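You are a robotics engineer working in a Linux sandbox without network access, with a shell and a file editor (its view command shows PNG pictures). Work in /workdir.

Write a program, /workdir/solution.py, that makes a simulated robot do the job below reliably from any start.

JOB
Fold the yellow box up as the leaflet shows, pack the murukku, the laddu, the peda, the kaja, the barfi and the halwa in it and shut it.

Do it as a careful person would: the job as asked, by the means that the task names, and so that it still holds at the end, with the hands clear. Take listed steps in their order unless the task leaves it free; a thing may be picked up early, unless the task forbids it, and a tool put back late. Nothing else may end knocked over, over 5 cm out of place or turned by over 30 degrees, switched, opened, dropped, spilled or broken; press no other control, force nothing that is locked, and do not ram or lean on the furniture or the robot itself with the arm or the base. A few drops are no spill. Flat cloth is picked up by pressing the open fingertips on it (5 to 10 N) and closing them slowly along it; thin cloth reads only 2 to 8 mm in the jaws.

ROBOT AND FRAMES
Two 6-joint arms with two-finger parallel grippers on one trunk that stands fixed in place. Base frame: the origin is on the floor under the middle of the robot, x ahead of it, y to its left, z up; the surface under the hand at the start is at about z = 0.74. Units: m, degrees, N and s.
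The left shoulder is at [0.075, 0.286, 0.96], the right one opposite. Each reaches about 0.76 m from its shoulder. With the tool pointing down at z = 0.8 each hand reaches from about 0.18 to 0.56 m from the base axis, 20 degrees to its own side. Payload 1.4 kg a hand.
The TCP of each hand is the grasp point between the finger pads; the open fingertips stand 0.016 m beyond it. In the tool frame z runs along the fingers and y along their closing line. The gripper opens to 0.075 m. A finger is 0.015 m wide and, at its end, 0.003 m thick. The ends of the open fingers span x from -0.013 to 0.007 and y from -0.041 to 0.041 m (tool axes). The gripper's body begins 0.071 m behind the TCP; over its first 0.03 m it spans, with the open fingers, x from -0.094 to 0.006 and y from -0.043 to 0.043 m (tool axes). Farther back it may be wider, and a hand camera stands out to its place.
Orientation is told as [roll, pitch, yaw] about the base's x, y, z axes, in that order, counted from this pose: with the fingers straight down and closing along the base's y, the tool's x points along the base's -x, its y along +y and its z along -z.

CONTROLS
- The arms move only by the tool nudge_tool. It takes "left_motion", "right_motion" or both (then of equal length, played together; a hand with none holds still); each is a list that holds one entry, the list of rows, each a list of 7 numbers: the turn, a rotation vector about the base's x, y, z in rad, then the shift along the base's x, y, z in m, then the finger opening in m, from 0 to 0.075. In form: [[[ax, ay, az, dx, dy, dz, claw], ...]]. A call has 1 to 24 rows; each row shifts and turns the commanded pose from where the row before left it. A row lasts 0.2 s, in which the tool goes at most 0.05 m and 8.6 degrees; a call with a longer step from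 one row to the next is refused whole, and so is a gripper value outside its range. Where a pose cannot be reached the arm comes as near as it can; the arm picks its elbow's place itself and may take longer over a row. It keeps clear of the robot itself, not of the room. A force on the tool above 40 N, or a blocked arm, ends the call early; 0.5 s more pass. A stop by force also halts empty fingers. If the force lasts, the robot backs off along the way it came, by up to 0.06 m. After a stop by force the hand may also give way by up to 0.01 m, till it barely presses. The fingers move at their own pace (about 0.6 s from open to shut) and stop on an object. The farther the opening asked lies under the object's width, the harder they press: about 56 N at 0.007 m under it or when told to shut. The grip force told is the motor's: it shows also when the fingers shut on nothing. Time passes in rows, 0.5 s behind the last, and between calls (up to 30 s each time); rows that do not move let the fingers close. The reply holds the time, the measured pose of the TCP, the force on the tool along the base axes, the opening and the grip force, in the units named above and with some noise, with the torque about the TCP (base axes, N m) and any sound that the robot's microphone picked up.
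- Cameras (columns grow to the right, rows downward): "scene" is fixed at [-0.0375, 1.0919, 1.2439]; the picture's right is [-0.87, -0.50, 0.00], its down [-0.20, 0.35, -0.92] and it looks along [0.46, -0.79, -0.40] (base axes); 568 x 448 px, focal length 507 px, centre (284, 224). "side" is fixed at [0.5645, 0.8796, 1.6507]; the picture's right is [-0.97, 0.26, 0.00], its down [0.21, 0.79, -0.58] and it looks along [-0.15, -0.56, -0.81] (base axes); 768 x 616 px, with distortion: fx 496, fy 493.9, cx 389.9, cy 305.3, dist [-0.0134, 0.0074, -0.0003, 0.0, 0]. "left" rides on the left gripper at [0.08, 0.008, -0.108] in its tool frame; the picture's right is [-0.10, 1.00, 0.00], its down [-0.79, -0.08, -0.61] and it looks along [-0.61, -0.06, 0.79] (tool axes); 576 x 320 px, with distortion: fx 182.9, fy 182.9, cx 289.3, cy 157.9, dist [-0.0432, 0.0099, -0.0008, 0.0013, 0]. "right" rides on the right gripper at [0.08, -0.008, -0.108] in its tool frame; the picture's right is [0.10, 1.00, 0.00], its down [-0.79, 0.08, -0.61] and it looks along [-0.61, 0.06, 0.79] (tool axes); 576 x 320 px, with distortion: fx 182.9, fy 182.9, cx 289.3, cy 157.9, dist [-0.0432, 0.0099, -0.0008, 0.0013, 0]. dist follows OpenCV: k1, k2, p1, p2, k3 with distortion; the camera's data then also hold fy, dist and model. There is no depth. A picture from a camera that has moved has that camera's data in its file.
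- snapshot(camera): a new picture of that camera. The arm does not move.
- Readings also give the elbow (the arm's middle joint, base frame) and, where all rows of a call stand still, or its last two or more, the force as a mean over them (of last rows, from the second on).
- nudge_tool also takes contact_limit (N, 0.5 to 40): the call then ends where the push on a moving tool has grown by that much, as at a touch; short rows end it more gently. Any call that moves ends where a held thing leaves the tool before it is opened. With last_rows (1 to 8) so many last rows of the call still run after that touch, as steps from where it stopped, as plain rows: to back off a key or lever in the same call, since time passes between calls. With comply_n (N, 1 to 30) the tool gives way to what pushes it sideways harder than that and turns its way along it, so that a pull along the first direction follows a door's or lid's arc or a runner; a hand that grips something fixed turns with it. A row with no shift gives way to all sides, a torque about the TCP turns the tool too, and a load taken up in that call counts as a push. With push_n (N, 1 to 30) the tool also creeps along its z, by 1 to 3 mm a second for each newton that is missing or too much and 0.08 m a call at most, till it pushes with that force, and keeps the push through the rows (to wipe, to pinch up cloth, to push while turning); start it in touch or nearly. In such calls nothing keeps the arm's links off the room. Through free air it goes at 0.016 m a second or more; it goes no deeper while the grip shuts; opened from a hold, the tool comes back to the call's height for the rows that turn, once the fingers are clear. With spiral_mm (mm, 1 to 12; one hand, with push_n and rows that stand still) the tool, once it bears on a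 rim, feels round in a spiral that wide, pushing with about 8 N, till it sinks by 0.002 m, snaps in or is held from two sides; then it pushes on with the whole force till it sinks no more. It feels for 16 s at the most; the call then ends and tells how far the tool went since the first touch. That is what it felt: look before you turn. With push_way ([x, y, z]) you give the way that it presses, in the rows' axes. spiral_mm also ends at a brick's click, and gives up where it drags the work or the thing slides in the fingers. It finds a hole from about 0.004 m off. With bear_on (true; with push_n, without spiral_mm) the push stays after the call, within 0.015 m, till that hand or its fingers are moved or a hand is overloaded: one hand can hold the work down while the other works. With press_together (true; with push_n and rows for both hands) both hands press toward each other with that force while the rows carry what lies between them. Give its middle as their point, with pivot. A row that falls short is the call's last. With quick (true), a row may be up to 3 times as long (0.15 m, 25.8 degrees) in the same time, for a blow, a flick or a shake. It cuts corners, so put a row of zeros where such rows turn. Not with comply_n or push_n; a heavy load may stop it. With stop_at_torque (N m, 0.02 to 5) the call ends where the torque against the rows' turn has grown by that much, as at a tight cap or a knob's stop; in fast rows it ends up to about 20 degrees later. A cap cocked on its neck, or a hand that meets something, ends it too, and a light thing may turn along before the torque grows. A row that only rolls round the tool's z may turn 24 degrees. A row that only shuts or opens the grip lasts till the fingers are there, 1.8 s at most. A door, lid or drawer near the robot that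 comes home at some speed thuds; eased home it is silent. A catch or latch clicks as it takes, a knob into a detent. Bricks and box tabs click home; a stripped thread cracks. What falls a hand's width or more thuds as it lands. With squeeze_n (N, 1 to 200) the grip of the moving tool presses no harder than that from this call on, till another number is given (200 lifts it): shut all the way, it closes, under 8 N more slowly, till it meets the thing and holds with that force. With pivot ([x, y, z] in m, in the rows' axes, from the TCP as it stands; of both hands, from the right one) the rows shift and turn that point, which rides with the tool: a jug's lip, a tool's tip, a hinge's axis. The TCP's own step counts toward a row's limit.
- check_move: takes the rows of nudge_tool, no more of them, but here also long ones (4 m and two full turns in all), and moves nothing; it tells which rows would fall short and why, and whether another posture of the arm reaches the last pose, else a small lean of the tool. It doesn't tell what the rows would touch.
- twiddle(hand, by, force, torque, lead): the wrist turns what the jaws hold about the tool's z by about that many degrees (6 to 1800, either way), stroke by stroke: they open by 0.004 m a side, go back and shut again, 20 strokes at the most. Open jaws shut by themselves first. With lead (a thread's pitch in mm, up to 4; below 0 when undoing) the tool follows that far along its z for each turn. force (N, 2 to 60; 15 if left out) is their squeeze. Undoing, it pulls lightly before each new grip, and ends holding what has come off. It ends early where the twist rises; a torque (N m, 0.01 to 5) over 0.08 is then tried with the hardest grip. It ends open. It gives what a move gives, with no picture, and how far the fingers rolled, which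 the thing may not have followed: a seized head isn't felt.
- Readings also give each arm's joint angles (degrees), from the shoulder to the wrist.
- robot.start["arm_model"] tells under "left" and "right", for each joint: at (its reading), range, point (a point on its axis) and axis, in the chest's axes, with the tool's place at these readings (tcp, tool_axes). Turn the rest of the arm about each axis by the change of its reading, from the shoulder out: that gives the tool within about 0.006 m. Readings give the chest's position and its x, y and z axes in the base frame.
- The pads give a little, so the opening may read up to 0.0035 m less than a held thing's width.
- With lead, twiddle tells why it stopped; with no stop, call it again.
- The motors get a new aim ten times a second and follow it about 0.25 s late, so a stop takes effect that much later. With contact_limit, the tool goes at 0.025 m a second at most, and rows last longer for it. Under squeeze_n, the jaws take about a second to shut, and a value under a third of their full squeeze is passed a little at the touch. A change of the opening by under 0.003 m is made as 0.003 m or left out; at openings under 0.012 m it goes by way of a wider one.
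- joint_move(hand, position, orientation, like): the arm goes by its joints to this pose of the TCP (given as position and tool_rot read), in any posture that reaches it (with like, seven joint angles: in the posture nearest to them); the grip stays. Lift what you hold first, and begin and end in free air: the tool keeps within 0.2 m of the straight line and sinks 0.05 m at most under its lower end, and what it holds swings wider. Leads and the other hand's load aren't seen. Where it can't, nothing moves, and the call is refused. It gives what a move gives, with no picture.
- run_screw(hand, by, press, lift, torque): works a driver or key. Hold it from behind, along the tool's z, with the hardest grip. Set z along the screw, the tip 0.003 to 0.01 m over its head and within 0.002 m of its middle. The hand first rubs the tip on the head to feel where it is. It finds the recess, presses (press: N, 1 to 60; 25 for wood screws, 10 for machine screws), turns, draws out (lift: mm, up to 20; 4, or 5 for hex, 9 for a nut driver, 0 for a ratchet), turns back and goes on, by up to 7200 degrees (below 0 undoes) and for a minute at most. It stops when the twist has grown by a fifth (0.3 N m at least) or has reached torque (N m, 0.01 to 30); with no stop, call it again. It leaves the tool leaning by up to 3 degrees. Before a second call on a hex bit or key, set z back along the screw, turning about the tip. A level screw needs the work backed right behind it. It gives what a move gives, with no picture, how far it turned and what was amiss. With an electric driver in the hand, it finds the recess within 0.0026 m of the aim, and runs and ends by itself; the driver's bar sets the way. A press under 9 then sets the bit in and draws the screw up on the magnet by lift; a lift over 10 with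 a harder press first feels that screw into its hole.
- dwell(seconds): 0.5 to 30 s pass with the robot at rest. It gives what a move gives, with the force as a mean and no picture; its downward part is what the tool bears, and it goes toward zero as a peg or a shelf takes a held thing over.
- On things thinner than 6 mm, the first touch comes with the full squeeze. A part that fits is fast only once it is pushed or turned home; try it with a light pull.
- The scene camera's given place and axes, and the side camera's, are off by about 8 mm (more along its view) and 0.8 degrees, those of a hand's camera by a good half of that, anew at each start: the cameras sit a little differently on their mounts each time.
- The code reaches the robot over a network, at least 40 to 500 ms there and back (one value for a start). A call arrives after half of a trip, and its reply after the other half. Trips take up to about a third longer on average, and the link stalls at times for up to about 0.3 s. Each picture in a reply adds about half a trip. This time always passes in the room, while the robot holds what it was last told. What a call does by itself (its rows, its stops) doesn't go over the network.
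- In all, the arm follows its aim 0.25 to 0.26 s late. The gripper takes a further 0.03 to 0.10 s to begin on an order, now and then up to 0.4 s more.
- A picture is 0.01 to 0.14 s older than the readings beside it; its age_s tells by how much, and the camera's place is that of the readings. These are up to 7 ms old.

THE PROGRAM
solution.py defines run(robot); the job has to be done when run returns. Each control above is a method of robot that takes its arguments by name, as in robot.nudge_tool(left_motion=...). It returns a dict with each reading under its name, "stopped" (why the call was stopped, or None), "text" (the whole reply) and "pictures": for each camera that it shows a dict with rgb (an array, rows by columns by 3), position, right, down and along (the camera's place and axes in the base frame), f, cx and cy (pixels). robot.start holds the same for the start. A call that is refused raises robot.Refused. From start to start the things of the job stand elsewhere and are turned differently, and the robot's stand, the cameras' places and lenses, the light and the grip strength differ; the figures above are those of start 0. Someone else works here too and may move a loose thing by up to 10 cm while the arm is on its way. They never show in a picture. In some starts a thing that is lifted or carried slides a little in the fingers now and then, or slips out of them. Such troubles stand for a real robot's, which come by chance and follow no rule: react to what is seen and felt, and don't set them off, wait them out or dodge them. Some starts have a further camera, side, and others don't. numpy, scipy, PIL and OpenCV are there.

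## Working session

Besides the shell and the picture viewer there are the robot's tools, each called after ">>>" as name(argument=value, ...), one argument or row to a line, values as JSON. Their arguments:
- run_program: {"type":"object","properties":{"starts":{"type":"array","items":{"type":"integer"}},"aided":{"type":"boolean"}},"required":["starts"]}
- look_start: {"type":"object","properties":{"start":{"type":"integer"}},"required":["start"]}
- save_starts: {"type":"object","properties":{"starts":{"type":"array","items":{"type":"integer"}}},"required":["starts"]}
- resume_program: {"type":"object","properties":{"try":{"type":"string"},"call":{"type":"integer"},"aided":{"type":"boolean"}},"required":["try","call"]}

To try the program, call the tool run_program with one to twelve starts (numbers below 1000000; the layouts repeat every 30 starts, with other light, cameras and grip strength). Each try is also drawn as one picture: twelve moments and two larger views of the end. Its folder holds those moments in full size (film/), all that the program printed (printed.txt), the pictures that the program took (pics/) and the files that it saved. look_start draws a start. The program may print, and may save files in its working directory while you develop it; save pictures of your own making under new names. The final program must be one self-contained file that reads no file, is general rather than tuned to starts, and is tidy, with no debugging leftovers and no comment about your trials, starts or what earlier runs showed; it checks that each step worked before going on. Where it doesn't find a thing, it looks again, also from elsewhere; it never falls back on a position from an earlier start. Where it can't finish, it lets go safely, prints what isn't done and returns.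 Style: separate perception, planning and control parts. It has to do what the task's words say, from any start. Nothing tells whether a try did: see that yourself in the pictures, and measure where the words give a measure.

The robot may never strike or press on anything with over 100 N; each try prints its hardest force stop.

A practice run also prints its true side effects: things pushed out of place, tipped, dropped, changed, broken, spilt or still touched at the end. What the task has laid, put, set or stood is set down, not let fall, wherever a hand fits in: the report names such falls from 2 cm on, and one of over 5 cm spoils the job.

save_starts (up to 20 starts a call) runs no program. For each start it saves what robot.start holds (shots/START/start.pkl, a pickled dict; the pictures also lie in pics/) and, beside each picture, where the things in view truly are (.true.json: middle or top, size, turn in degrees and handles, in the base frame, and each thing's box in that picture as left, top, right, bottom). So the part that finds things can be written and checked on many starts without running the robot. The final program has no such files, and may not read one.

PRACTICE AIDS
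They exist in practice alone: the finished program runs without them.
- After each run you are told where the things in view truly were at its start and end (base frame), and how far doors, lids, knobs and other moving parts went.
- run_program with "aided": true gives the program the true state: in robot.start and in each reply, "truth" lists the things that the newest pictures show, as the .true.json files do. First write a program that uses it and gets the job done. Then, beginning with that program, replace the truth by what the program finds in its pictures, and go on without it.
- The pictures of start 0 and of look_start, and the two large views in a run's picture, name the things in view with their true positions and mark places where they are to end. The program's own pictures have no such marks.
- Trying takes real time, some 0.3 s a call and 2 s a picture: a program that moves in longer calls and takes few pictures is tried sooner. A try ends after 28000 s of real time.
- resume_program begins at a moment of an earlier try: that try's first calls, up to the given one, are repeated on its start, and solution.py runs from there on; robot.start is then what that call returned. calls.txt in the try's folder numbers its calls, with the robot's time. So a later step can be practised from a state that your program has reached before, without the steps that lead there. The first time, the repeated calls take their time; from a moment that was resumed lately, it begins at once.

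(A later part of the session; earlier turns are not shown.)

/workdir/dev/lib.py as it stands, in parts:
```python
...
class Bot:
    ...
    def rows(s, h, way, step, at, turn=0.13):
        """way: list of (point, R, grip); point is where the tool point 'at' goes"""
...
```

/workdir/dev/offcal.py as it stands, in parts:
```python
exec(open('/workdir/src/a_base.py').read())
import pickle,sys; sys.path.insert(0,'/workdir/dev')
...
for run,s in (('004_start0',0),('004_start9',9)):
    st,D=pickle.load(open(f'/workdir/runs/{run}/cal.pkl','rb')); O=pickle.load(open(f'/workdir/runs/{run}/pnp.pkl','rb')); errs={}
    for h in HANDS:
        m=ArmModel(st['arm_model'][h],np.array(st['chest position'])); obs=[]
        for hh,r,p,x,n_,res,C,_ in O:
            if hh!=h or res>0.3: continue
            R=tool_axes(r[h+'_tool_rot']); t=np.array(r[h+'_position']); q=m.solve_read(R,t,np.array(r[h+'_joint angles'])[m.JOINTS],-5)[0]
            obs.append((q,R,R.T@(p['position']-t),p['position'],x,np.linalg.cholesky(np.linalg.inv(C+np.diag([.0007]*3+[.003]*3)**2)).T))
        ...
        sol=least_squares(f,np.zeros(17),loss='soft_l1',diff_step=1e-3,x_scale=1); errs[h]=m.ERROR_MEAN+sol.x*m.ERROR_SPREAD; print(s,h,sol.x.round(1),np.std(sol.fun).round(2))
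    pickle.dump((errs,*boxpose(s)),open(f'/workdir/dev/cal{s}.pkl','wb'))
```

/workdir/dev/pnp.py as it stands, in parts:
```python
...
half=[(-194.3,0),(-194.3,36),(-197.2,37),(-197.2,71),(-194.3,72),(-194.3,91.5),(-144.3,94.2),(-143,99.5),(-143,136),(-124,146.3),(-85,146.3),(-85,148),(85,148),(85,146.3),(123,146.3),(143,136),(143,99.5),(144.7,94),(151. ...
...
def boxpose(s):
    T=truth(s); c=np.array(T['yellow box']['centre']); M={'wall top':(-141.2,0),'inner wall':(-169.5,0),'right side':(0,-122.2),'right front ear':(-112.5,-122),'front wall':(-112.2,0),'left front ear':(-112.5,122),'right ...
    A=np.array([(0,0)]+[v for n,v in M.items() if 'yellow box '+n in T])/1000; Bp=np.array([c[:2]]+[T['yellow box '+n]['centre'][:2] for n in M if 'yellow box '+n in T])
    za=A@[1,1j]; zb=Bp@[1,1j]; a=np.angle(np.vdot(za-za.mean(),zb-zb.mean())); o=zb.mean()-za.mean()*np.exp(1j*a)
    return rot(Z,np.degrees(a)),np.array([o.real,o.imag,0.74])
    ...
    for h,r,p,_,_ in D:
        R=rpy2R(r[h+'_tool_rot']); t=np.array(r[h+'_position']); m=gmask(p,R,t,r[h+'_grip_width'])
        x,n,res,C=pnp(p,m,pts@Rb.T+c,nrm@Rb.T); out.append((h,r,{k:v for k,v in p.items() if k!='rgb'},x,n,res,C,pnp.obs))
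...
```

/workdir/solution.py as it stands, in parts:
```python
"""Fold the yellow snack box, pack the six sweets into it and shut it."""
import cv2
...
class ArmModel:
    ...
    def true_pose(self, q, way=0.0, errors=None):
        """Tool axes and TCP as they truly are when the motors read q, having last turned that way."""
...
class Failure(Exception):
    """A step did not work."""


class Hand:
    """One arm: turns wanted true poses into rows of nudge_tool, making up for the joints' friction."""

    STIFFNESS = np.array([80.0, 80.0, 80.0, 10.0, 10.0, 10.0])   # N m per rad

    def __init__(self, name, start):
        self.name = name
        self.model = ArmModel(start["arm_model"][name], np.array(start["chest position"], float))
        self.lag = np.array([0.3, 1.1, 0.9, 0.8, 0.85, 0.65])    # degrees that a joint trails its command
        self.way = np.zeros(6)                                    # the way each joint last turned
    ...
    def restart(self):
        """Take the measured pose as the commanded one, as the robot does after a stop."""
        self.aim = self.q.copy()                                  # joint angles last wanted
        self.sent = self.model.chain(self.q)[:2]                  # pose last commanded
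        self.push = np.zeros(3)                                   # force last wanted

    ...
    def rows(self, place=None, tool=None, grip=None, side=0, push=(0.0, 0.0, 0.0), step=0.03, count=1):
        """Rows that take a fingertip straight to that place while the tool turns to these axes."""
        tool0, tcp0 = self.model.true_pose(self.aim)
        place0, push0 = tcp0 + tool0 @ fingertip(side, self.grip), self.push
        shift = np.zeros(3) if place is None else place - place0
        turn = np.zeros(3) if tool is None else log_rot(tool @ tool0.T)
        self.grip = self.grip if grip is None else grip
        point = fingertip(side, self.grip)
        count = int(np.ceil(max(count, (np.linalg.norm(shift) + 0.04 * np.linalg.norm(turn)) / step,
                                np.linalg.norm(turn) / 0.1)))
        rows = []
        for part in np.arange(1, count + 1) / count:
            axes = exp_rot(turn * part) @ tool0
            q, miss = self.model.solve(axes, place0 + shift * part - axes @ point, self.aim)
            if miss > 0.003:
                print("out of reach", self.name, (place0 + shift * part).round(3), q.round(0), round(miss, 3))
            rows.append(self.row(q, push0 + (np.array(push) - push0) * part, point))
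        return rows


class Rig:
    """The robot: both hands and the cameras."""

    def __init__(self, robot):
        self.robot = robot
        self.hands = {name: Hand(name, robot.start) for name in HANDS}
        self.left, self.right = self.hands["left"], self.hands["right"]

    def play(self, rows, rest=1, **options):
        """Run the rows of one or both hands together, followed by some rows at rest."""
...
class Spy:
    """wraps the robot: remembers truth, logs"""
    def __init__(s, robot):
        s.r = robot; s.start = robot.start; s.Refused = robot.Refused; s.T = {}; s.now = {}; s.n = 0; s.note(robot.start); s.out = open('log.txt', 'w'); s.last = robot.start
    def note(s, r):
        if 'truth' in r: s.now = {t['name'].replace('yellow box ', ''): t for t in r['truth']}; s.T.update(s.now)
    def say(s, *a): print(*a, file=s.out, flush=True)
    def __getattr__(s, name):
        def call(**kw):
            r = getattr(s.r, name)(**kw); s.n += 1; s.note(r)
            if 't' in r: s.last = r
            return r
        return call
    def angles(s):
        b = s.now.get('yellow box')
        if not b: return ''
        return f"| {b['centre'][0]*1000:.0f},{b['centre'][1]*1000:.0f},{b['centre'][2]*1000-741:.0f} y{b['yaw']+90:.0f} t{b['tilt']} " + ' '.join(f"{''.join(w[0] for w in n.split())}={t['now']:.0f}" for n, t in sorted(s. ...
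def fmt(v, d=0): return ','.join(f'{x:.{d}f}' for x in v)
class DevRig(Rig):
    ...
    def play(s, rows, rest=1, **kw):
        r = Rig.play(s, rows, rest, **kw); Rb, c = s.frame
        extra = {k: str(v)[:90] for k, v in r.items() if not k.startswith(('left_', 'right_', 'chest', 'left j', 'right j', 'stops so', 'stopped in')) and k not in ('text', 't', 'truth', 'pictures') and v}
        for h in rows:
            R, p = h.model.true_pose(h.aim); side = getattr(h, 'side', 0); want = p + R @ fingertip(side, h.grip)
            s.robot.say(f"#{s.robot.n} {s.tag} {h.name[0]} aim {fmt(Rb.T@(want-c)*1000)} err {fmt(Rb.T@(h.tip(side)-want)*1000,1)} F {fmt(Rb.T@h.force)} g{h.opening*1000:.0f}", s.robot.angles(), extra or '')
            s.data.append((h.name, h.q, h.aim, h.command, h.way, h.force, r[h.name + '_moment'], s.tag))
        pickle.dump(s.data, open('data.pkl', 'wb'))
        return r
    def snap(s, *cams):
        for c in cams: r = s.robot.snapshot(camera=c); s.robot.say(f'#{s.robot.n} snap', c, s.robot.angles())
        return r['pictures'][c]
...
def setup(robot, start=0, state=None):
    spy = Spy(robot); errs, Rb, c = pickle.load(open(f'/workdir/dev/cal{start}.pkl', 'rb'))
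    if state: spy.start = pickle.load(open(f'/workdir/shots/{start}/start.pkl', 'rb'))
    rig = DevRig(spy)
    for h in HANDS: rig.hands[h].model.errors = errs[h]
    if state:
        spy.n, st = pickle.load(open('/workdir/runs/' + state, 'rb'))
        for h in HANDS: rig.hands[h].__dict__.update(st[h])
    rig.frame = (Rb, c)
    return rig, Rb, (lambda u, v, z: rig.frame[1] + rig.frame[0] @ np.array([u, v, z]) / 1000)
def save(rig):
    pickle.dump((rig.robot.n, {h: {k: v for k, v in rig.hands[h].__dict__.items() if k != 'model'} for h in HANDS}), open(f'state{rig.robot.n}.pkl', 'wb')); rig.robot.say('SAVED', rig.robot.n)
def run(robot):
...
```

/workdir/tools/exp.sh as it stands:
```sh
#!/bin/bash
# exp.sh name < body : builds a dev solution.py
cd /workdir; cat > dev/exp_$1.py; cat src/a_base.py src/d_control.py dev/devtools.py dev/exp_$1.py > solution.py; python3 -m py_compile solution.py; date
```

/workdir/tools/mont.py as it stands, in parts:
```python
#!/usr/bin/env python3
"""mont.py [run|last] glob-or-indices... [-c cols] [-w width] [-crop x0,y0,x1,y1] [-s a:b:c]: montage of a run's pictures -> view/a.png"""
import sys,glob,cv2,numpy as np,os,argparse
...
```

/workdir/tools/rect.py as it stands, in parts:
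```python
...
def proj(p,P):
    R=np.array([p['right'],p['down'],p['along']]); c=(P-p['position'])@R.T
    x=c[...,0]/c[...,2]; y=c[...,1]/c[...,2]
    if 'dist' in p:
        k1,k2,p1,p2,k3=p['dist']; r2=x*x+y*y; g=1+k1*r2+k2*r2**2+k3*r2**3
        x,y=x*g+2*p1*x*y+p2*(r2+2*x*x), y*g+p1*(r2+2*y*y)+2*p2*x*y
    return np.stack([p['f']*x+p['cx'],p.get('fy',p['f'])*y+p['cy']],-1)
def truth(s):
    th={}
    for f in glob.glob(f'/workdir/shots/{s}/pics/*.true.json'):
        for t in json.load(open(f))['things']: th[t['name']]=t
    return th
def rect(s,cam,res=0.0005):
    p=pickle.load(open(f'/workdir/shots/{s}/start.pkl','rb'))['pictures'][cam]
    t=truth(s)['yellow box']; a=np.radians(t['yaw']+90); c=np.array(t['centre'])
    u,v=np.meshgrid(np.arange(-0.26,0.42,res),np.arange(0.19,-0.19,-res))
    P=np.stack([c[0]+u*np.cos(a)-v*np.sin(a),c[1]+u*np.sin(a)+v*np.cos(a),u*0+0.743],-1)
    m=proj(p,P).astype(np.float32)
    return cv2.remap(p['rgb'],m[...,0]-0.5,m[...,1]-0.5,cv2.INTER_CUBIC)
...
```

```bash
cd /workdir && mkdir -p old && cp src/*.py dev/devtools.py old/ && sed -i 's#/workdir/src/a_base.py#/workdir/old/a_base.py#' dev/offcal.py
cat > src/a_base.py <<'E'
"""Fold the yellow snack box, pack the six sweets into it and shut it."""
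import itertools

import cv2
import numpy as np
from scipy.spatial.transform import Rotation

# ======================================================================== geometry and models
# Poses are 4 x 4 matrices, lengths are in m and angles in degrees. Leading axes hold batches.

X, Y, Z = np.eye(3)
HANDS = ("left", "right")
TABLE_Z = 0.74
WIDE = 0.075        # largest finger opening
TIP = 0.016         # from the TCP to the fingertips


def norm(v):
    return np.linalg.norm(v, axis=-1)


def unit(v):
    return np.asarray(v, float) / np.maximum(norm(v), 1e-12)[..., None]


def cross(a, b):
    a, b = np.asarray(a), np.asarray(b)
    return a[..., [1, 2, 0]] * b[..., [2, 0, 1]] - a[..., [2, 0, 1]] * b[..., [1, 2, 0]]


def wrap(angle, period=360.0):
    return (angle + period / 2) % period - period / 2


def bearing(x, y):
    return np.degrees(np.arctan2(y, x))


def shift(x=0.0, y=0.0, z=0.0):
    offset = np.stack(np.broadcast_arrays(x, y, z), -1)
    pose = np.tile(np.eye(4), offset.shape[:-1] + (1, 1))
    pose[..., :3, 3] = offset
    return pose


def turn(axis, angle):
    spin = np.zeros((4, 4))
    spin[:3, :3] = cross(np.eye(3), unit(axis))
    angle = np.radians(angle)[..., None, None]
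    return np.eye(4) + np.sin(angle) * spin + (1 - np.cos(angle)) * (spin @ spin)


def turn_by(vector):
    return turn(vector, norm(vector))


def turn_between(first, second):
    """Rotation vector (degrees, base axes) that takes the first pose's axes to the second's."""
    return Rotation.from_matrix(second[:3, :3] @ first[:3, :3].T).as_rotvec(degrees=True)


def inverse(pose):
    return np.linalg.inv(pose)


def apply(pose, points):
    """One point, or rows of points, carried by a pose."""
    points = np.asarray(points, float)
    offset = pose[..., :3, 3] if points.ndim == 1 else pose[..., None, :3, 3]
    return points @ np.swapaxes(pose[..., :3, :3], -1, -2) + offset


def between(first, second, step=0.03, angle=6.0):
    """Even steps from the first pose (left out) to the second."""
    way, spin = second[:3, 3] - first[:3, 3], turn_between(first, second)
    count = int(np.ceil(max(1.0, norm(way) / step, norm(spin) / angle)))
    parts = np.arange(1, count + 1) / count
    poses = turn(spin, parts * norm(spin)) @ first
    poses[:, :3, 3] = first[:3, 3] + parts[:, None] * way
    return poses


DOWN = turn(Y, 180.0)   # the tool with its fingers straight down


class Arm:
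    """Kinematics of one arm. Its poses are those of the point between the fingertips, in tool axes."""

    JOINTS = [0, 1, 3, 4, 5, 6]
    NEUTRAL = np.array([0.0, 0.0, 90.0, 0.0, 90.0, 0.0])       # upper arm upright, the rest straight ahead
    SAG = np.array([0.0, 0.05, 0.0, 0.56, 0.6, 0.0])           # degrees per N m of weight
    PLAY = np.array([0.17, 0.07, 0.0, 0.03, 0.09, 0.07])       # degrees that a link trails its motor
    WEIGHTS = np.array([0.0, 12.7, 8.8, 4.4, 3.4, 5.4])        # N
    # Errors: joint zeros (6), shift and tilt of the base (3 + 2), shift and turn of the camera (3 + 3).
    ERROR_MEAN = np.r_[np.zeros(10), -0.5, np.zeros(6)]
    ERROR_SPREAD = np.r_[0.3, 0.5, 0.5, 3.0, 0.6, 2.5, 0.010, 0.005, 0.005, 0.4, 0.4, [0.005] * 3, [0.35] * 3]

    def __init__(self, description, chest):
        self.limits = np.array(description["range"], float)[self.JOINTS]
        self.zero = np.array(description["at"], float)[self.JOINTS]
        self.points = apply(chest, np.array(description["point"], float)[self.JOINTS])
        self.axes = unit(np.array(description["axis"], float)[self.JOINTS] @ chest[:3, :3].T)
        tool = shift(*description["tcp"])
        tool[:3, :3] = Rotation.from_matrix(np.array(description["tool_axes"], float).T).as_matrix()
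        self.tool = chest @ tool @ shift(z=TIP)
        self.tool, self.axes, self.points = self.chain(self.NEUTRAL)[:3]
        self.zero = self.NEUTRAL
        self.errors = self.ERROR_MEAN.copy()

    def chain(self, q):
        """The tool's pose, the joints' axes and points on them, and each link's motion from neutral."""
        link, links = np.eye(4), []
        for joint, (axis, point) in enumerate(zip(self.axes, self.points)):
            motion = turn(axis, q[..., joint] - self.zero[joint])
            motion[..., :3, 3] = point - motion[..., :3, :3] @ point
            link = link @ motion
            links.append(link)
        links = np.stack(links, -3)
        axes = (links[..., :3, :3] @ self.axes[..., None])[..., 0]
        points = (links[..., :3, :3] @ self.points[..., None])[..., 0] + links[..., :3, 3]
        return link @ self.tool, axes, points, links

    def unchain(self, pose):
        """Joint angles for a pose, elbow up. Beyond the arm's reach the elbow's angle passes its limit."""
        base, shoulder, elbow, bend = self.points[:4]
        wrist = np.array([self.points[4, 0], *self.points[5, 1:]])
        motion = pose @ inverse(self.tool)
        reach = apply(motion, wrist) - base
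        swing = bearing(reach[..., 0], reach[..., 1])
        hand = turn(Z, -swing) @ motion
        pitch = bearing(hand[..., 0, 0], -hand[..., 2, 0])
        yaw = np.degrees(np.arcsin(np.clip(hand[..., 1, 0], -1.0, 1.0)))
        roll = bearing(hand[..., 1, 1], -hand[..., 1, 2])
        first, upper, fore, last = (v[0] - 1j * v[2] for v in (shoulder - base, elbow - shoulder, bend - elbow, wrist - bend))
        span = norm(reach[..., :2]) - 1j * reach[..., 2] - first - last * np.exp(1j * np.radians(pitch))
        cosine = (abs(span) ** 2 - abs(upper) ** 2 - abs(fore) ** 2) / (2 * abs(upper) * abs(fore))
        knee = np.arccos(np.clip(cosine, -1.0, 1.0)) - np.angle(fore / upper)
        lift = np.degrees(np.angle(span / (upper + fore * np.exp(1j * knee))))
        knee = np.degrees(knee)
        angles = np.stack([swing, lift, knee, wrap(pitch - lift - knee), yaw, roll], -1)
        return self.NEUTRAL + angles * np.sign(self.axes.sum(1))

    def angles(self, pose):
        """Like unchain, without what the small skews of the axes leave over."""
        q = self.unchain(pose)
        return q + wrap(q - self.unchain(self.chain(q)[0]))

    def sag(self, q):
        pose, axes, points = self.chain(q)[:3]
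        centres = np.concatenate([(points[..., :3, :] + points[..., 1:4, :]) / 2, points[..., 4:, :],
                                  apply(pose, [[-0.044, 0.0, -0.101]])], -2)
        beyond = np.triu(np.ones((6, 6))) * self.WEIGHTS
        return self.SAG * (axes * cross(beyond @ centres - beyond.sum(1)[:, None] * points, -Z)).sum(-1)

    def mount(self, errors):
        return shift(*(self.points[0] + errors[6:9])) @ turn_by([*errors[9:11], 0.0]) @ shift(*-self.points[0])

    def pose(self, q, way=0.0, errors=None):
        """The true pose when the motors read q, having last turned that way."""
        errors = self.errors if errors is None else errors
        return self.mount(errors) @ self.chain(q + errors[:6] + self.sag(q) - self.PLAY * way)[0]

    def solve(self, pose):
        """What the motors read when the tool truly has this pose."""
        q = self.angles(inverse(self.mount(self.errors)) @ pose) - self.errors[:6]
        return q - self.sag(q)

    def room(self, q):
        """Degrees left to the nearest joint limit."""
        return np.minimum(q - self.limits[:, 0], self.limits[:, 1] - q).min(-1)


CARD = 0.003        # thickness of the card


def mirrored(half):
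    return half + [(r, -t) for r, t in half[::-1]]


def pattern():
    """The blank in mm. For each panel: its parent, its hinge's place, the way it points, and its outline.

    The box's x runs from the front wall to the lid. A panel's own x runs out from its hinge, its y along
    the hinge and its z out of its inner face.
    """
    panels = {
        "floor": (None, 0.0, 0.0, 0, mirrored([(-85.0, -95.0), (85.0, -95.0)])),
        "front wall": ("floor", -86.6, 0.0, 180, mirrored([(0.0, -96.0), (50.9, -96.0)])),
        "wall top": ("front wall", -137.5, 0.0, 180, mirrored([(0.0, -94.2), (6.8, -94.2)])),
        "inner wall": ("wall top", -144.3, 0.0, 180, mirrored(
            [(0.0, -94.2), (50.0, -91.5), (50.0, -72.0), (52.9, -71.0), (52.9, -37.0), (50.0, -36.0)])),
        "back wall": ("floor", 86.8, 0.0, 0, mirrored([(0.0, -96.0), (50.7, -96.0)])),
        "lid": ("back wall", 137.5, 0.0, 0, mirrored([(0.0, -92.2), (164.5, -92.2)])),
        "tuck flap": ("lid", 302.0, 0.0, 0, mirrored([(0.0, -87.7), (43.0, -75.7)])),
    }
    ear = [(0.0, 3.0), (60.0, 3.0), (60.0, 39.5), (40.5, 49.8), (0.0, 49.8)]
    wing = [(0.0, 7.2), (1.8, 7.2), (16.3, 14.0), (32.3, 32.5), (43.1, 55.5), (43.1, 141.5), (0.0, 158.2)]
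    for name, side in (("left", 1), ("right", -1)):
        panels[name + " side"] = ("floor", 0.0, side * 96.5, side * 90, mirrored([(0.0, -85.0), (51.5, -85.0)]))
        panels[name + " front ear"] = (name + " side", -83.0, side * 96.5, 180, [(r, -side * t) for r, t in ear])
        panels[name + " back ear"] = (name + " side", 83.0, side * 96.5, 0, [(r, side * t) for r, t in ear])
        panels[name + " wing"] = ("lid", 137.5, side * 92.2, side * 90, [(r, -side * t) for r, t in wing])
    return panels


class Box:
    """The box as a tree of flat panels: where it lies and how far each hinge is folded."""

    PARENT = {name: panel[0] for name, panel in pattern().items()}
    FLAT = {name: shift(u / 1000, v / 1000, CARD / 2) @ turn(Z, way) for name, (_, u, v, way, _) in pattern().items()}
    OUTLINE = {name: np.array(panel[4]) / 1000 for name, panel in pattern().items()}

    def __init__(self, pose, angles=None):
        self.pose = pose
        self.angles = dict.fromkeys(self.PARENT, 0.0) | (angles or {})

    def folded(self, angles):
        return Box(self.pose, self.angles | angles)

    def frame(self, name, angle=None):
        """A panel's pose, if need be at other angles of its own hinge."""
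        parent = self.PARENT[name]
        if parent is None:
            return self.pose @ self.FLAT[name]
        angle = self.angles[name] if angle is None else angle
        return self.frame(parent) @ inverse(self.FLAT[parent]) @ self.FLAT[name] @ turn(-Y, angle)


E
cat > src/d_control.py <<'E'
# ======================================================================== control

class Failure(Exception):
    """A step did not work."""


class Hand:
    """One arm: turns wanted true poses into rows of nudge_tool, making up for the joints' friction."""

    STIFFNESS = np.array([80.0, 90.0, 100.0, 14.0, 12.0, 12.0])   # N m per rad

    def __init__(self, name, start):
        chest = shift(*start["chest position"])
        chest[:3, :3] = Rotation.from_matrix(np.array(start["chest axes"], float).T).as_matrix()
        self.name = name
        self.arm = Arm(start["arm_model"][name], chest)
        self.lag = np.array([0.3, 1.1, 0.9, 0.8, 0.85, 0.65])     # degrees that a joint trails its command
        self.way = np.zeros(6)                                     # the way each joint last turned
        self.read(start)
        self.grip = float(np.clip(self.opening, 0.0, WIDE))
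        self.restart()

    def restart(self):
        """Take the measured pose as the commanded one, as the robot does after a stop."""
        self.aim = self.q.copy()                                   # joint angles last wanted
        self.push = np.zeros(6)                                    # force and torque last wanted
        self.sent = self.arm.chain(self.q)[0] @ shift(z=-TIP)      # pose last commanded
        self.rows = []

    def read(self, reply):
        tcp = shift(*reply[self.name + "_position"])
        tcp[:3, :3] = Rotation.from_euler("xyz", reply[self.name + "_tool_rot"], degrees=True).as_matrix()
        self.q = self.arm.angles(tcp @ DOWN @ shift(z=TIP))
        self.opening = reply[self.name + "_grip_width"]
        self.force = np.array(reply[self.name + "_force"], float)

    def pose(self):
        return self.arm.pose(self.q, self.way)

    def goal(self):
        return self.arm.pose(self.aim)

    def add_row(self, q, push):
        """Queue the row that takes the joints to q while the tool pushes as given."""
        self.way = np.clip(self.way + (q - self.aim) / 0.06, -1.0, 1.0)
        pose, axes, points = self.arm.chain(q)[:3]
        torques = cross(axes, pose[:3, 3] - points) @ push[:3] + axes @ push[3:]
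        self.command = np.clip(q + self.lag * self.way + np.degrees(torques / self.STIFFNESS),
                               self.arm.limits[:, 0] + 1.2, self.arm.limits[:, 1] - 1.2)
        tcp = self.arm.chain(self.command)[0] @ shift(z=-TIP)
        self.rows.append([*np.radians(turn_between(self.sent, tcp)), *(tcp - self.sent)[:3, 3], self.grip])
        self.aim, self.sent, self.push = q, tcp, push

    def to(self, pose=None, grip=None, force=(0.0, 0.0, 0.0), torque=(0.0, 0.0, 0.0), step=0.03, rows=1):
        """Queue a straight move to a pose, during which the push changes evenly to the one given."""
        poses = between(self.goal(), self.goal() if pose is None else pose, step)
        path = np.vstack([self.aim, self.aim if pose is None else self.arm.solve(poses)])
        if self.arm.room(path).min() < 1.5:
            print("out of reach", self.name, path[self.arm.room(path).argmin()].round())
        self.grip = self.grip if grip is None else grip
        before, count = self.push, max(rows, len(poses))
        for part in np.arange(1, count + 1) / count:
            q = np.array([np.interp(part, np.linspace(0.0, 1.0, len(path)), angles) for angles in path.T])
            self.add_row(q, before + (np.r_[force, torque] - before) * part)
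        return self


class Rig:
    """The robot: both hands and the cameras."""

    def __init__(self, robot):
        self.robot = robot
        self.left, self.right = self.hands = [Hand(name, robot.start) for name in HANDS]

    def play(self, rest=1, **options):
        """Run the queued rows of one or both hands together, followed by some rows at rest."""
        moving = [hand for hand in self.hands if hand.rows]
        count = max(len(hand.rows) for hand in moving) + rest
        table = np.array([hand.rows + [[0.0] * 6 + [hand.grip]] * (count - len(hand.rows)) for hand in moving])
        splits = np.ceil(np.maximum(norm(table[..., :3]) / 0.148, norm(table[..., 3:6]) / 0.049).max(0) + 1e-9)
        table[..., :6] /= splits[:, None]
        table = np.repeat(table, splits.astype(int), axis=1)
        for first in range(0, table.shape[1], 24):
            motions = {hand.name + "_motion": [part[first:first + 24].tolist()] for hand, part in zip(moving, table)}
            reply = self.robot.nudge_tool(**motions, **options)
            for hand in self.hands:
                hand.rows = []
                hand.read(reply)
            if reply["stopped"]:
                for hand in self.hands:
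                    hand.restart()
                break
        return reply


E
cat > dev/devtools.py <<'E'
import pickle, sys, time, os
np.set_printoptions(precision=1, suppress=True, linewidth=220)
class Spy:
    """wraps the robot: remembers truth, logs"""
    def __init__(s, robot):
        s.r = robot; s.start = robot.start; s.Refused = robot.Refused; s.T = {}; s.now = {}; s.n = 0; s.note(robot.start); s.out = open('log.txt', 'w'); s.last = robot.start; s.shown = {}
    def note(s, r):
        if 'truth' in r: s.now = {t['name'].replace('yellow box ', ''): t for t in r['truth']}; s.T.update(s.now)
    def say(s, *a): print(*a, file=s.out, flush=True)
    def __getattr__(s, name):
        def call(**kw):
            r = getattr(s.r, name)(**kw); s.n += 1; s.note(r)
            if 't' in r: s.last = r
            return r
        return call
    def angles(s):
        b = s.now.get('yellow box'); items = {}
        if b: items['box'] = f"{b['centre'][0]*1000:.0f},{b['centre'][1]*1000:.0f},{b['centre'][2]*1000-741:.0f} y{b['yaw']+90:.0f} t{b['tilt']}"
        for n, t in sorted(s.now.items()):
            if 'now' in t: items[n] = f"{''.join(w[0] for w in n.split())}={round(t['now'])}"
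        out = [v for k, v in items.items() if s.shown.get(k, v[:v.find('=')] + '=0') != v]; s.shown.update(items)
        return '| ' + ' '.join(out)
def fmt(v, d=0): return ','.join(f'{x:.{d}f}' for x in v)
class DevRig(Rig):
    tag = ''; frame = np.eye(4); data = []
    def play(s, rest=1, **kw):
        moving = [h for h in s.hands if h.rows]; r = Rig.play(s, rest, **kw); I = inverse(s.frame)
        extra = {k: str(v)[:90] for k, v in r.items() if not k.startswith(('left_', 'right_', 'chest', 'left j', 'right j', 'stops so', 'stopped in')) and k not in ('text', 't', 'truth', 'pictures') and v}
        txt = ''
        for h in moving:
            a, b = I @ h.goal(), I @ h.pose()
            txt += f" {h.name[0]} {fmt(a[:3,3]*1000)} e {fmt((b-a)[:3,3]*1000)} {norm(turn_between(a,b)):.0f}d F {fmt(I[:3,:3]@h.force)} g{h.opening*1000:.0f}"
            s.data.append((h.name, h.q, h.aim, h.command, h.way, h.force, r[h.name + '_moment'], s.tag))
        s.robot.say(f"#{s.robot.n} {s.tag}{txt}", s.robot.angles(), extra or '')
        pickle.dump(s.data, open('data.pkl', 'wb'))
        return r
    def snap(s, *cams):
        for c in cams:
            r = s.robot.snapshot(camera=c); a = s.robot.angles()
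            if len(a) > 2: s.robot.say(f'#{s.robot.n} snap', c, a)
            pickle.dump((c, r['pictures'][c], {h.name: (h.q, h.way, h.opening) for h in s.hands}, s.robot.now, dict(s.robot.T)), open(f'snap{s.robot.n:04d}.pkl', 'wb'))
        return r['pictures'][c]
    def box(s):
        T = s.robot.T; b = T['yellow box']
        box = Box(shift(b['centre'][0], b['centre'][1], TABLE_Z) @ turn(Z, b['yaw'] + 90.0), {n: T[n]['now'] for n in Box.PARENT if n in T and 'now' in T[n]})
        s.frame = box.pose; return box
def setup(robot, start=0, state=None):
    spy = Spy(robot); errs, Rb, c = pickle.load(open(f'/workdir/dev/cal{start}.pkl', 'rb'))
    if state: spy.start = pickle.load(open(f'/workdir/shots/{start}/start.pkl', 'rb'))
    rig = DevRig(spy)
    for h in rig.hands:
        e = errs[h.name].copy(); i = [0, 1, 2, 3, 4, 5, 9, 10, 14, 15, 16]; e[i] = np.degrees(e[i]); h.arm.errors = e
    rig.frame = shift(*c); rig.frame[:3, :3] = Rb
    if state:
        spy.n, st, T, rig.frame = pickle.load(open('/workdir/runs/' + state, 'rb')); spy.T = T | spy.T
        for h in rig.hands: h.__dict__.update(st[h.name])
    return rig
def save(rig):
    pickle.dump((rig.robot.n, {h.name: {k: v for k, v in h.__dict__.items() if k != 'arm'} for h in rig.hands}, rig.robot.T, rig.frame), open(f'state{rig.robot.n}.pkl', 'wb')); rig.robot.say('SAVED', rig.robot.n)
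def mm(x=0, y=0, z=0): return shift(x / 1000, y / 1000, z / 1000)
E
python3 - <<'E'
import pickle,time,sys
old={}; exec(open('/workdir/old/a_base.py').read(),old)
exec(open('/workdir/src/a_base.py').read()); exec(open('/workdir/src/d_control.py').read())
d=pickle.load(open('/workdir/shots/9/start.pkl','rb')); errs,Rb,c=pickle.load(open('/workdir/dev/cal9.pkl','rb'))
for n in HANDS:
    h=Hand(n,d); print(h.q.round(2),d[n+'_joint angles'])
    m=old['ArmModel'](d['arm_model'][n],np.array(d['chest position'])); m.errors=errs[n]
    e = errs[n].copy(); i = [0, 1, 2, 3, 4, 5, 9, 10, 14, 15, 16]; e[i] = np.degrees(e[i]); h.arm.errors = e
    q=h.q+np.random.uniform(-30,30,(2000,6)); t=time.time(); P=h.arm.pose(q); q2=h.arm.solve(P); print(time.time()-t,np.percentile(np.abs(q-q2).max(1),[50,99,100]))
    print(P[0][:3,3], (lambda R,p:p+R@[0,0,.016])(*m.true_pose(q[0])))
    t=time.time(); h.arm.solve(P[0]); print(time.time()-t)
sys.path.insert(0,'/workdir/tools'); from rect import truth
print(sorted({k for s in range(30) for k in truth(s)})); print(truth(9)['yellow box'],truth(9)['yellow box left side'])
E
```

```text
[45.77 19.76 87.42 72.25 90.42 44.97] [45.8, 19.7, 0.0, 87.4, 72.3, 90.5, 45.0]
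0.019656658172607422 [0.00609144 0.01181653 0.01270276]
[0.28331108 0.10676444 0.87536825] [0.2833092  0.10676541 0.87536488]
0.0007250308990478516
[ 11.13   6.95 104.06  68.98  89.49  10.73] [11.1, 7.0, 0.0, 104.1, 69.0, 89.5, 10.7]
0.015952587127685547 [0.00496859 0.01093264 0.01193187]
[ 0.34655213 -0.09310465  1.03179566] [ 0.34655028 -0.09310604  1.03179093]
0.0006959438323974609
['barfi', 'dishcloth', 'halwa', 'kaja', 'laddu', 'murukku', 'peda', 'pink tray', 'yellow box', 'yellow box back wall', 'yellow box front wall', 'yellow box inner wall', 'yellow box inside', 'yellow box left front ear', 'yellow box left side', 'yellow box right back ear', 'yellow box right front ear', 'yellow box right lid wing', 'yellow box right side', 'yellow box wall top']Traceback (most recent call last):
  File "<stdin>", line 13, in <module>
KeyError: 'yellow box left side'
```

```bash
cd /workdir && tools/exp.sh 5 <<'E'
def straddle(rig, L, s, squeeze, top, press=14, pitch=0):
    F = rig.frame; T = turn(Y, pitch) @ DOWN
    def at(roll, g, z=3): return F @ mm(0, s * 83, z + 4 * np.sin(np.radians(max(roll, 0)))) @ turn(X, s * roll) @ T @ mm(0, s * g / 2)
    def push(P, g, f): return dict(force=-f * Z, torque=cross(-s * g / 2000 * P[:3, 1], -f * Z))
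    rig.tag = 'over'; L.to(at(0, 69, 70), grip=0.069).to(at(-2.5, 69, 12), step=0.012); rig.play()
    P = at(-2.5, 69); L.to(P, step=0.003).to(P, rows=4, **push(P, 69, press)); rig.tag = 'press'; rig.play(); rig.snap('left')
    L.to(P, grip=0.0, rows=2, **push(P, 69, press)); rig.tag = 'shut'; rig.play(squeeze_n=squeeze)
    for th in np.arange(5, top + 1, 5):
        e = 13.5 + 51.5 * np.exp(1j * np.radians(th)); g = abs(e); P = at(np.degrees(np.angle(e)) - 2.5, g); L.to(P, **push(P, g, press))
    rig.tag = 'roll'; rig.play(); rig.snap('left')
    L.to(P, rows=2).to(P, grip=WIDE, rows=3).to(P @ mm(z=-15), step=0.005).to(at(0, 69, 90)); rig.tag = 'off'; rig.play(); rig.snap('left')
def run(robot):
    rig = setup(robot, 9); L, R = rig.hands
    R.to(shift(0.33, -0.33, 0.95) @ DOWN); rig.play()
    straddle(rig, L, 1, 22, 60); save(rig)
    straddle(rig, L, -1, 16, 50); save(rig)
    L.to(rows=20); rig.play(); rig.snap('side')
E
```

```text
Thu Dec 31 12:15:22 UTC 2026
```

>>> run_program(
  starts=[9],
  aided=true,
)

```text
start 9: the program ran to its end; ended at 50 s after 19 calls; force stops 0; side effects: none; picture: runs/010_start9/film.png
truly, at the start (base frame, m): yellow box middle [0.363, 0.128, 0.741], turned -82.0 degrees; murukku middle [0.351, -0.092, 0.753], turned -106.0 degrees; yellow box inside top [0.364, 0.128, 0.743], turned -82.0 degrees; laddu middle [0.349, -0.181, 0.761], turned -99.0 degrees; peda middle [0.437, -0.093, 0.753], turned -92.0 degrees; kaja middle [0.435, -0.183, 0.753], turned -85.0 degrees; barfi middle [0.523, -0.095, 0.753], turned -78.0 degrees; halwa middle [0.521, -0.185, 0.754], turned -71.0 degrees; yellow box right front ear middle [0.267, -0.008, 0.741], turned to -0.0 degrees (shut 90.0, open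 0.0); yellow box front wall middle [0.251, 0.113, 0.741], turned to -0.0 degrees (shut 90.0, open 0.0); yellow box wall top middle [0.223, 0.109, 0.741], turned to -0.0 degrees (shut 90.0, open 0.0); yellow box inner wall middle [0.195, 0.105, 0.741], turned to -0.0 degrees (shut 90.0, open 0.0); yellow box right side middle [0.379, 0.006, 0.741], turned to 0.0 degrees (shut 90.0, open 0.0); pink tray middle [0.436, -0.138, 0.747], turned -91.0 degrees; dishcloth middle [0.356, -0.447, 0.759], its own corners [[0.314, -0.424, 0.741], [0.311, -0.503, 0.747], [0.453, -0.494, 0.742], [0.5, -0.372, 0.741]], 27% lying open; yellow box left front ear middle [0.235, 0.234, 0.741], turned to -0.0 degrees (shut 90.0, open 0.0)
truly, at the end (base frame, m): yellow box middle [0.36, 0.133, 0.742], turned -83.0 degrees; murukku middle [0.351, -0.092, 0.753], turned -106.0 degrees; yellow box inside top [0.362, 0.133, 0.743], turned -83.0 degrees; laddu middle [0.349, -0.182, 0.761], turned -99.0 degrees; peda middle [0.437, -0.093, 0.753], turned -92.0 degrees; kaja middle [0.435, -0.183, 0.753], turned -85.0 degrees; barfi middle [0.523, -0.095, 0.753], turned -78.0 degrees; halwa middle [0.521, -0.185, 0.754], turned -71.0 degrees; yellow box right side middle [0.375, 0.012, 0.742], turned to 0.0 degrees (shut 90.0, open 0.0); yellow box right back ear middle [0.485, 0.025, 0.742], turned to 0.1 degrees (shut 90.0, open 0.0); yellow box right front ear middle [0.263, -0.001, 0.742], turned to 0.1 degrees (shut 90.0, open 0.0); pink tray middle [0.436, -0.138, 0.747], turned -91.0 degrees; yellow box back wall middle [0.471, 0.147, 0.741], turned to -0.0 degrees (shut 90.0, open 0.0); yellow box front wall middle [0.248, 0.12, 0.742], turned to 0.0 degrees (shut 90.0, open 0.0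); yellow box wall top middle [0.22, 0.116, 0.742], turned to -0.0 degrees (shut 90.0, open 0.0); dishcloth middle [0.356, -0.447, 0.759], its own corners [[0.314, -0.424, 0.741], [0.311, -0.503, 0.747], [0.453, -0.494, 0.742], [0.5, -0.372, 0.741]], 27% lying open
truly, parts that move: yellow box right front ear turns from 90 (shut) to 0 (open) degrees: -0 at the start, -0 to 0.1 on the way, 0.1 at the end; yellow box front wall turns from 90 (shut) to 0 (open) degrees: -0 at the start, -0 to -0 on the way, 0 at the end; yellow box wall top turns from 90 (shut) to 0 (open) degrees: -0 at the start, -0 to -0 on the way, -0 at the end; yellow box inner wall turns from 90 (shut) to 0 (open) degrees: -0 at the start, -0 to -0 on the way, -0 at the end; yellow box right side turns from 90 (shut) to 0 (open) degrees: 0 at the start, 0 to 0 on the way, 0 at the end; yellow box left front ear turns from 90 (shut) to 0 (open) degrees: -0 at the start, -0 to -0 on the way, 0 at the end; yellow box right back ear turns from 90 (shut) to 0 (open) degrees: 0 at the start, 0 to 0.1 on the way, 0.1 at the end; yellow box left side turns from 90 (shut) to 0 (open) degrees: 0 at the start, 0 to 0.2 on the way, 0 at the end
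```

```bash
cd /workdir && cat $(ls -d runs/* | tail -1)/log.txt
```

```text
#1  r -93,-449,210 e -2,-0,-2 1d F -2,1,-1 g75 | 363,128,0 y8 t0 
#2 over l -0,117,11 e -3,-1,-1 0d F 0,-1,-0 g69 |  
#3 press l -0,117,2 e -1,0,2 1d F 0,-2,16 g69 |  
#5 shut l -0,117,2 e -1,2,2 1d F 0,1,18 g60 | 363,129,0 y8 t0 
#6 roll l -0,104,27 e 1,-6,-21 3d F -2,3,5 g0 | 364,129,0 y7 t0 
#8 off l -0,118,90 e -2,0,-2 1d F 3,-1,-0 g75 | 362,122,1 y8 t0 
SAVED 9
#10 over l -0,-117,11 e 3,0,3 0d F -2,3,1 g68 |  
#11 press l -0,-117,2 e 2,-0,3 1d F 1,2,17 g68 |  
#13 shut l -0,-117,2 e 3,-9,2 2d F -1,2,16 g46 | 362,123,0 y8 t0 
#14 roll l -0,-107,24 e -0,9,-20 3d F 1,-2,4 g0 | 362,126,0 y8 t0 
#16 off l -0,-117,90 e 1,-1,5 1d F -3,2,-1 g75 | 360,133,1 y7 t0 
SAVED 17
#18 off l -0,-117,90 e 0,0,5 1d F -3,3,-2 g75 |  
```

```bash
cd /workdir && tools/mont.py last 'film/*.png' -c 4 -w 400 && ls runs/010_start9/film && python3 -c "
import pickle,numpy as np
np.set_printoptions(precision=2,suppress=True,linewidth=200)
for n,q,aim,cmd,way,F,M,tag in pickle.load(open('runs/010_start9/data.pkl','rb')): print(tag,'q-aim',q-aim,'cmd-q',cmd-q,way,F,M)
"; cat runs/009_start9/log.txt | head -20
```

```text
/workdir/runs/010_start9 12
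00_0s.png
01_5s.png
02_5s.png
03_15s.png
04_23s.png
05_30s.png
06_30s.png
07_36s.png
08_44s.png
09_49s.png
10_49s.png
11_50s.png
 q-aim [-0.18  0.09  0.53 -0.01  0.36  0.22] cmd-q [-0.12  1.01 -1.43  0.81  0.49 -0.87] [-1.  1. -1.  1.  1. -1.] [-2.4  0.6 -0.6] [0.03, -0.01, -0.04]
over q-aim [ 0.08  0.02  0.37 -0.01 -0.1   0.07] cmd-q [-0.38  1.08  0.53 -0.79 -0.75 -0.72] [-1.  1.  1. -1. -1. -1.] [ 0.4 -0.9 -0.3] [0.01, 0.0, 0.03]
press q-aim [ 0.11 -0.32  0.19  0.3   0.37  0.01] cmd-q [-0.37  3.9   1.74 -3.71  2.3  -0.55] [-0.86  1.    1.   -1.   -1.   -0.86] [ 0.4 -1.9 15.8] [0.5, 0.04, 0.03]
shut q-aim [-0.19 -0.31  0.2   0.37  0.27 -0.4 ] cmd-q [-0.07  3.89  1.72 -3.78  2.4  -0.14] [-0.86  1.    1.   -1.   -1.   -0.86] [ 0.2  1.  18. ] [-0.54, -0.07, -0.01]
roll q-aim [ 0.06  1.39  0.76 -4.36 -1.47  0.78] cmd-q [ 0.24  2.2  -1.22 -3.46 -1.17  2.09] [ 1.  1. -1.  1.  1.  1.] [-2.4  2.5  4.8] [0.05, 0.05, 0.0]
off q-aim [ 0.05  0.2   0.21 -0.08  0.33  0.35] cmd-q [-0.35 -1.3   0.69 -0.72 -1.18 -1.  ] [-1. -1.  1. -1. -1. -1.] [ 2.9 -0.6 -0.4] [0.06, 0.02, 0.02]
over q-aim [-0.08 -0.3  -0.13  0.05  0.17 -0.19] cmd-q [ 0.38  1.4  -0.77 -0.85  0.68  0.84] [ 1.  1. -1. -1.  1.  1.] [-2.6  2.2  1.4] [-0.03, 0.01, -0.02]
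press q-aim [ 0.01 -0.47  0.24 -0.29  0.16  0.01] cmd-q [ 0.29  4.96  1.9  -4.92  0.9   0.75] [ 1.    1.    1.   -1.    0.99  1.  ] [ 0.3  1.8 16.7] [-0.46, -0.11, 0.0]
shut q-aim [ 0.12 -0.25  0.04 -1.63 -1.35  0.19] cmd-q [ 0.18  4.74  2.1  -3.57  2.41  0.57] [ 1.    1.    1.   -1.    0.99  1.  ] [-0.8  2.2 16.1] [-0.16, -0.04, 0.03]
roll q-aim [ 0.12  1.54  1.04 -1.77  3.36 -0.74] cmd-q [-0.42  0.68  1.45  2.5   2.   -1.74] [-1. -1.  1. -1. -1. -1.] [ 1.5 -1.7  3.6] [-0.03, -0.04, 0.05]
off q-aim [ 0.2  -0.89  0.57 -0.56  0.02 -0.21] cmd-q [ 0.1   1.99 -1.47  1.36  0.83  0.86] [ 1.  1. -1.  1.  1.  1.] [-3.   1.3 -0.8] [-0.01, -0.03, -0.06]
off q-aim [ 0.19 -0.85  0.52 -0.14  0.17 -0.12] cmd-q [ 0.11  1.95 -1.42  0.94  0.68  0.77] [ 1.  1. -1.  1.  1.  1.] [-3.2  2.5 -1.5] [-0.01, 0.03, 0.0]
#1  l aim -0,84,60 err 0.8,-0.9,-2.0 F -1,0,1 g68 | 363,128,0 y8 t0  
#2  l aim -0,84,12 err -2.6,-0.9,-0.1 F 0,-0,1 g68 | 363,128,0 y8 t0  
#3 snap left | 363,128,0 y8 t0 
#4  l aim 0,84,3 err -1.6,-1.2,1.9 F 1,0,5 g68 | 363,128,1 y8 t0  
#5  l aim 0,84,3 err -1.4,0.7,1.1 F -0,-0,21 g68 | 363,128,0 y8 t0  
#6 snap left | 363,128,0 y8 t0 
#7 close l aim 0,91,3 err -1.3,-4.3,1.3 F 0,-1,22 g65 | 363,129,0 y8 t0  
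#8 snap left | 363,129,0 y8 t0 
#9 roll3 l aim -1,91,3 err 0.6,-5.7,1.1 F -1,2,17 g64 | 363,129,0 y8 t0 ls=5 
#10 roll8 l aim -1,91,4 err 0.9,-6.0,0.8 F -2,2,15 g64 | 363,129,0 y8 t0 ls=12 
#11 roll14 l aim -1,91,4 err 1.2,-3.7,0.4 F -1,1,15 g56 | 363,128,0 y8 t0 ls=2 
#12 roll20 l aim -1,91,5 err 1.1,-4.2,0.2 F -1,1,16 g56 | 363,128,0 y8 t0 ls=2 
#13 roll27 l aim -1,91,5 err 1.0,-4.9,-0.5 F -3,1,15 g56 | 363,128,0 y8 t0 ls=2 
#14 roll34 l aim -1,90,6 err 1.1,-5.1,-0.9 F -2,1,15 g56 | 363,128,0 y8 t0 ls=2 
#15 snap left | 363,128,0 y8 t0 ls=2
#16 rel l aim -1,86,3 err 0.1,0.6,3.8 F -1,0,4 g65 | 363,128,0 y8 t0 ls=2 
#17 rel l aim -1,86,7 err -1.7,1.6,-0.5 F 1,-2,-1 g75 | 362,129,1 y8 t0 ls=2 
#18 rel l aim -0,88,8 err -4.9,0.9,-3.5 F 2,-1,-0 g75 | 362,129,1 y8 t0 ls=2 
#19 snap left | 362,129,1 y8 t0 ls=2
#20 rel l aim 0,88,3 err -2.2,0.5,1.5 F -0,1,11 g74 | 362,129,0 y8 t0 ls=2 
```

View /workdir/view/a.png

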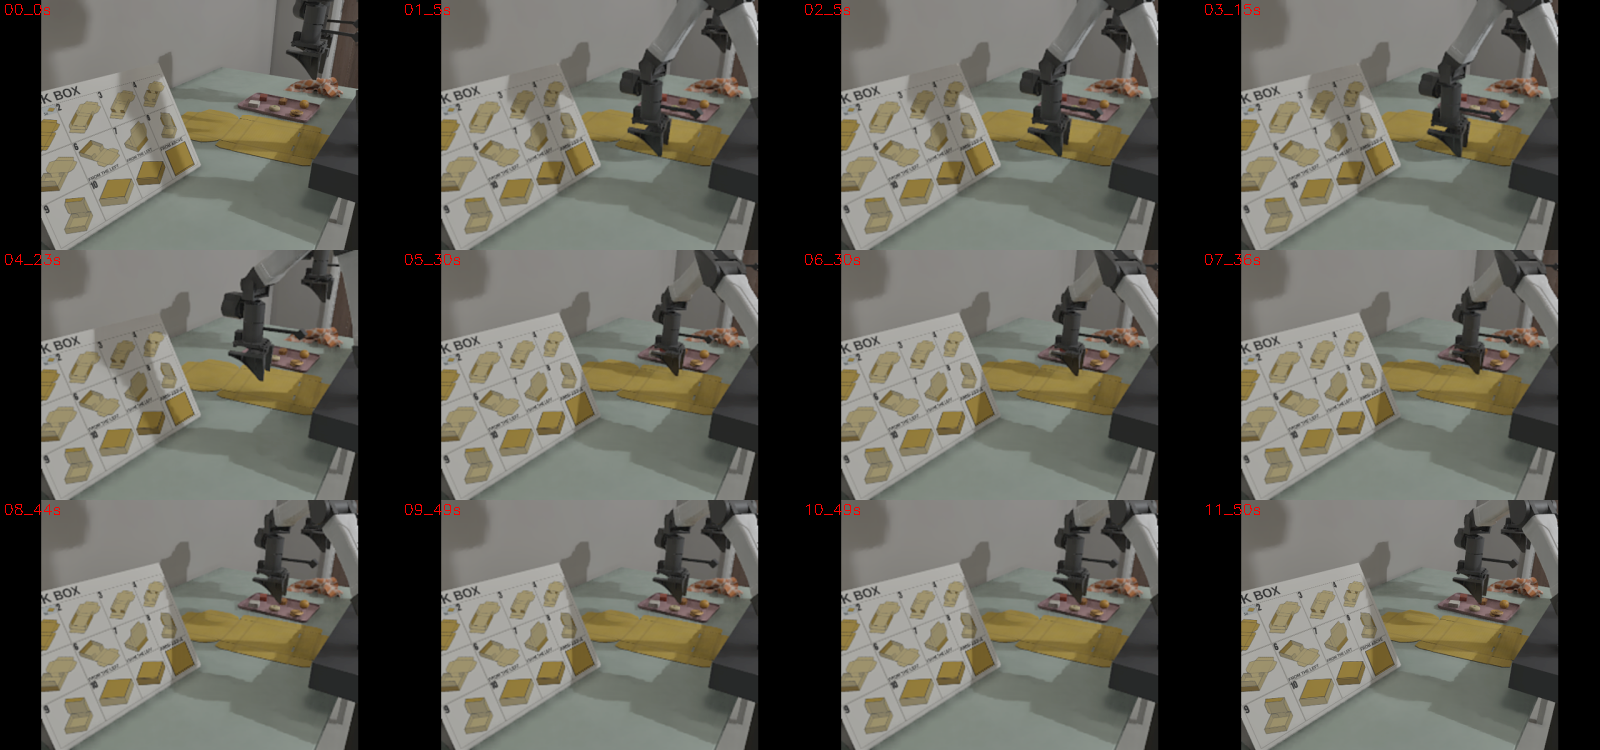

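```bash
cd /workdir
cat > tools/body.py <<'E'
import pickle,sys
exec(open('/workdir/src/a_base.py').read()); exec(open('/workdir/src/d_control.py').read())
sys.path.insert(0,'/workdir/tools'); from rect import proj
ims=[]
for s,cam,n in eval(sys.argv[1]):
    d=pickle.load(open(f'/workdir/shots/{s}/start.pkl','rb')); p=d['pictures'][cam]; h=Hand(n,d)
    if s in(0,9):
        e = pickle.load(open(f'/workdir/dev/cal{s}.pkl','rb'))[0][n].copy(); i = [0, 1, 2, 3, 4, 5, 9, 10, 14, 15, 16]; e[i] = np.degrees(e[i]); h.arm.errors = e
    P=h.pose(); c=proj(p,apply(P,[-0.02,0,-0.14])); dist=norm(P[:3,3]-p['position']); k=dist/p['f']*1500
    M=np.array([[k,0,260-k*c[0]],[0,k,290-k*c[1]]]); im=cv2.warpAffine(p['rgb'][...,::-1],M,(520,580),flags=cv2.INTER_CUBIC); im=(255*(im/255.)**0.55).astype(np.uint8)
    for z in np.arange(0,-0.31,-0.05):
        for a,b,col in (([-.15,0,z],[.1,0,z],(0,0,255)),([-.044,-.05,z],[-.044,.05,z],(0,255,0))):
            for t in np.linspace(0,1,6 if col[2] else 3):
                q=proj(p,apply(P,np.array(a)*(1-t)+np.array(b)*t))-0.5; cv2.circle(im,tuple((M@[*q,1]).astype(int)),2,col,-1)
    v=P[:3,:3].T@unit(p['position']-P[:3,3]); cv2.putText(im,f'{s} {cam} {v.round(2)} {dist:.2f}',(3,14),0,0.5,(0,0,255),1); ims.append(im)
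cv2.imwrite('/workdir/view/a.png',np.hstack(ims))
E
python3 - <<'E'
import pickle
exec(open('/workdir/src/a_base.py').read()); exec(open('/workdir/src/d_control.py').read())
L=[]
for s in range(30):
    d=pickle.load(open(f'/workdir/shots/{s}/start.pkl','rb'))
    for n in HANDS:
        P=Hand(n,d).pose()
        for cam in ('scene','side'):
            if cam not in d['pictures']: continue
            p=d['pictures'][cam]; c=apply(P,[0,0,-0.25])-p['position']; z=c@p['along']
            if abs(c@p['down']/z*p['f'])<p['cy'] and abs(c@p['right']/z*p['f'])<p['cx']-40: L.append((round(p['f']/norm(c)),s,cam,n,(P[:3,:3].T@unit(-c)).round(1).tolist()))
for l in sorted(L)[::-1][:14]: print(l)
E
```

```text
(976, 26, 'side', 'right', [-0.5, -0.3, -0.8])
(883, 18, 'side', 'right', [-0.5, -0.2, -0.8])
(874, 13, 'side', 'left', [0.1, -0.8, -0.6])
(841, 10, 'side', 'left', [0.2, 0.9, -0.5])
(817, 3, 'side', 'left', [0.1, -0.7, -0.7])
(775, 26, 'side', 'left', [-0.5, -0.6, -0.6])
(772, 21, 'side', 'left', [-0.4, -0.9, -0.3])
(742, 19, 'side', 'right', [0.3, -0.3, -0.9])
(742, 1, 'side', 'left', [-0.4, -0.9, -0.3])
(741, 22, 'side', 'left', [0.2, 0.8, -0.6])
(729, 18, 'side', 'left', [-0.4, -0.6, -0.7])
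(723, 24, 'side', 'left', [0.3, 0.8, -0.5])
(720, 20, 'side', 'left', [0.4, 0.8, -0.5])
(708, 4, 'side', 'left', [0.2, 0.7, -0.7])
```

```bash
cd /workdir && python3 tools/body.py "[(21,'side','left'),(0,'scene','right'),(10,'side','left')]"
```

```text
(no output)
```

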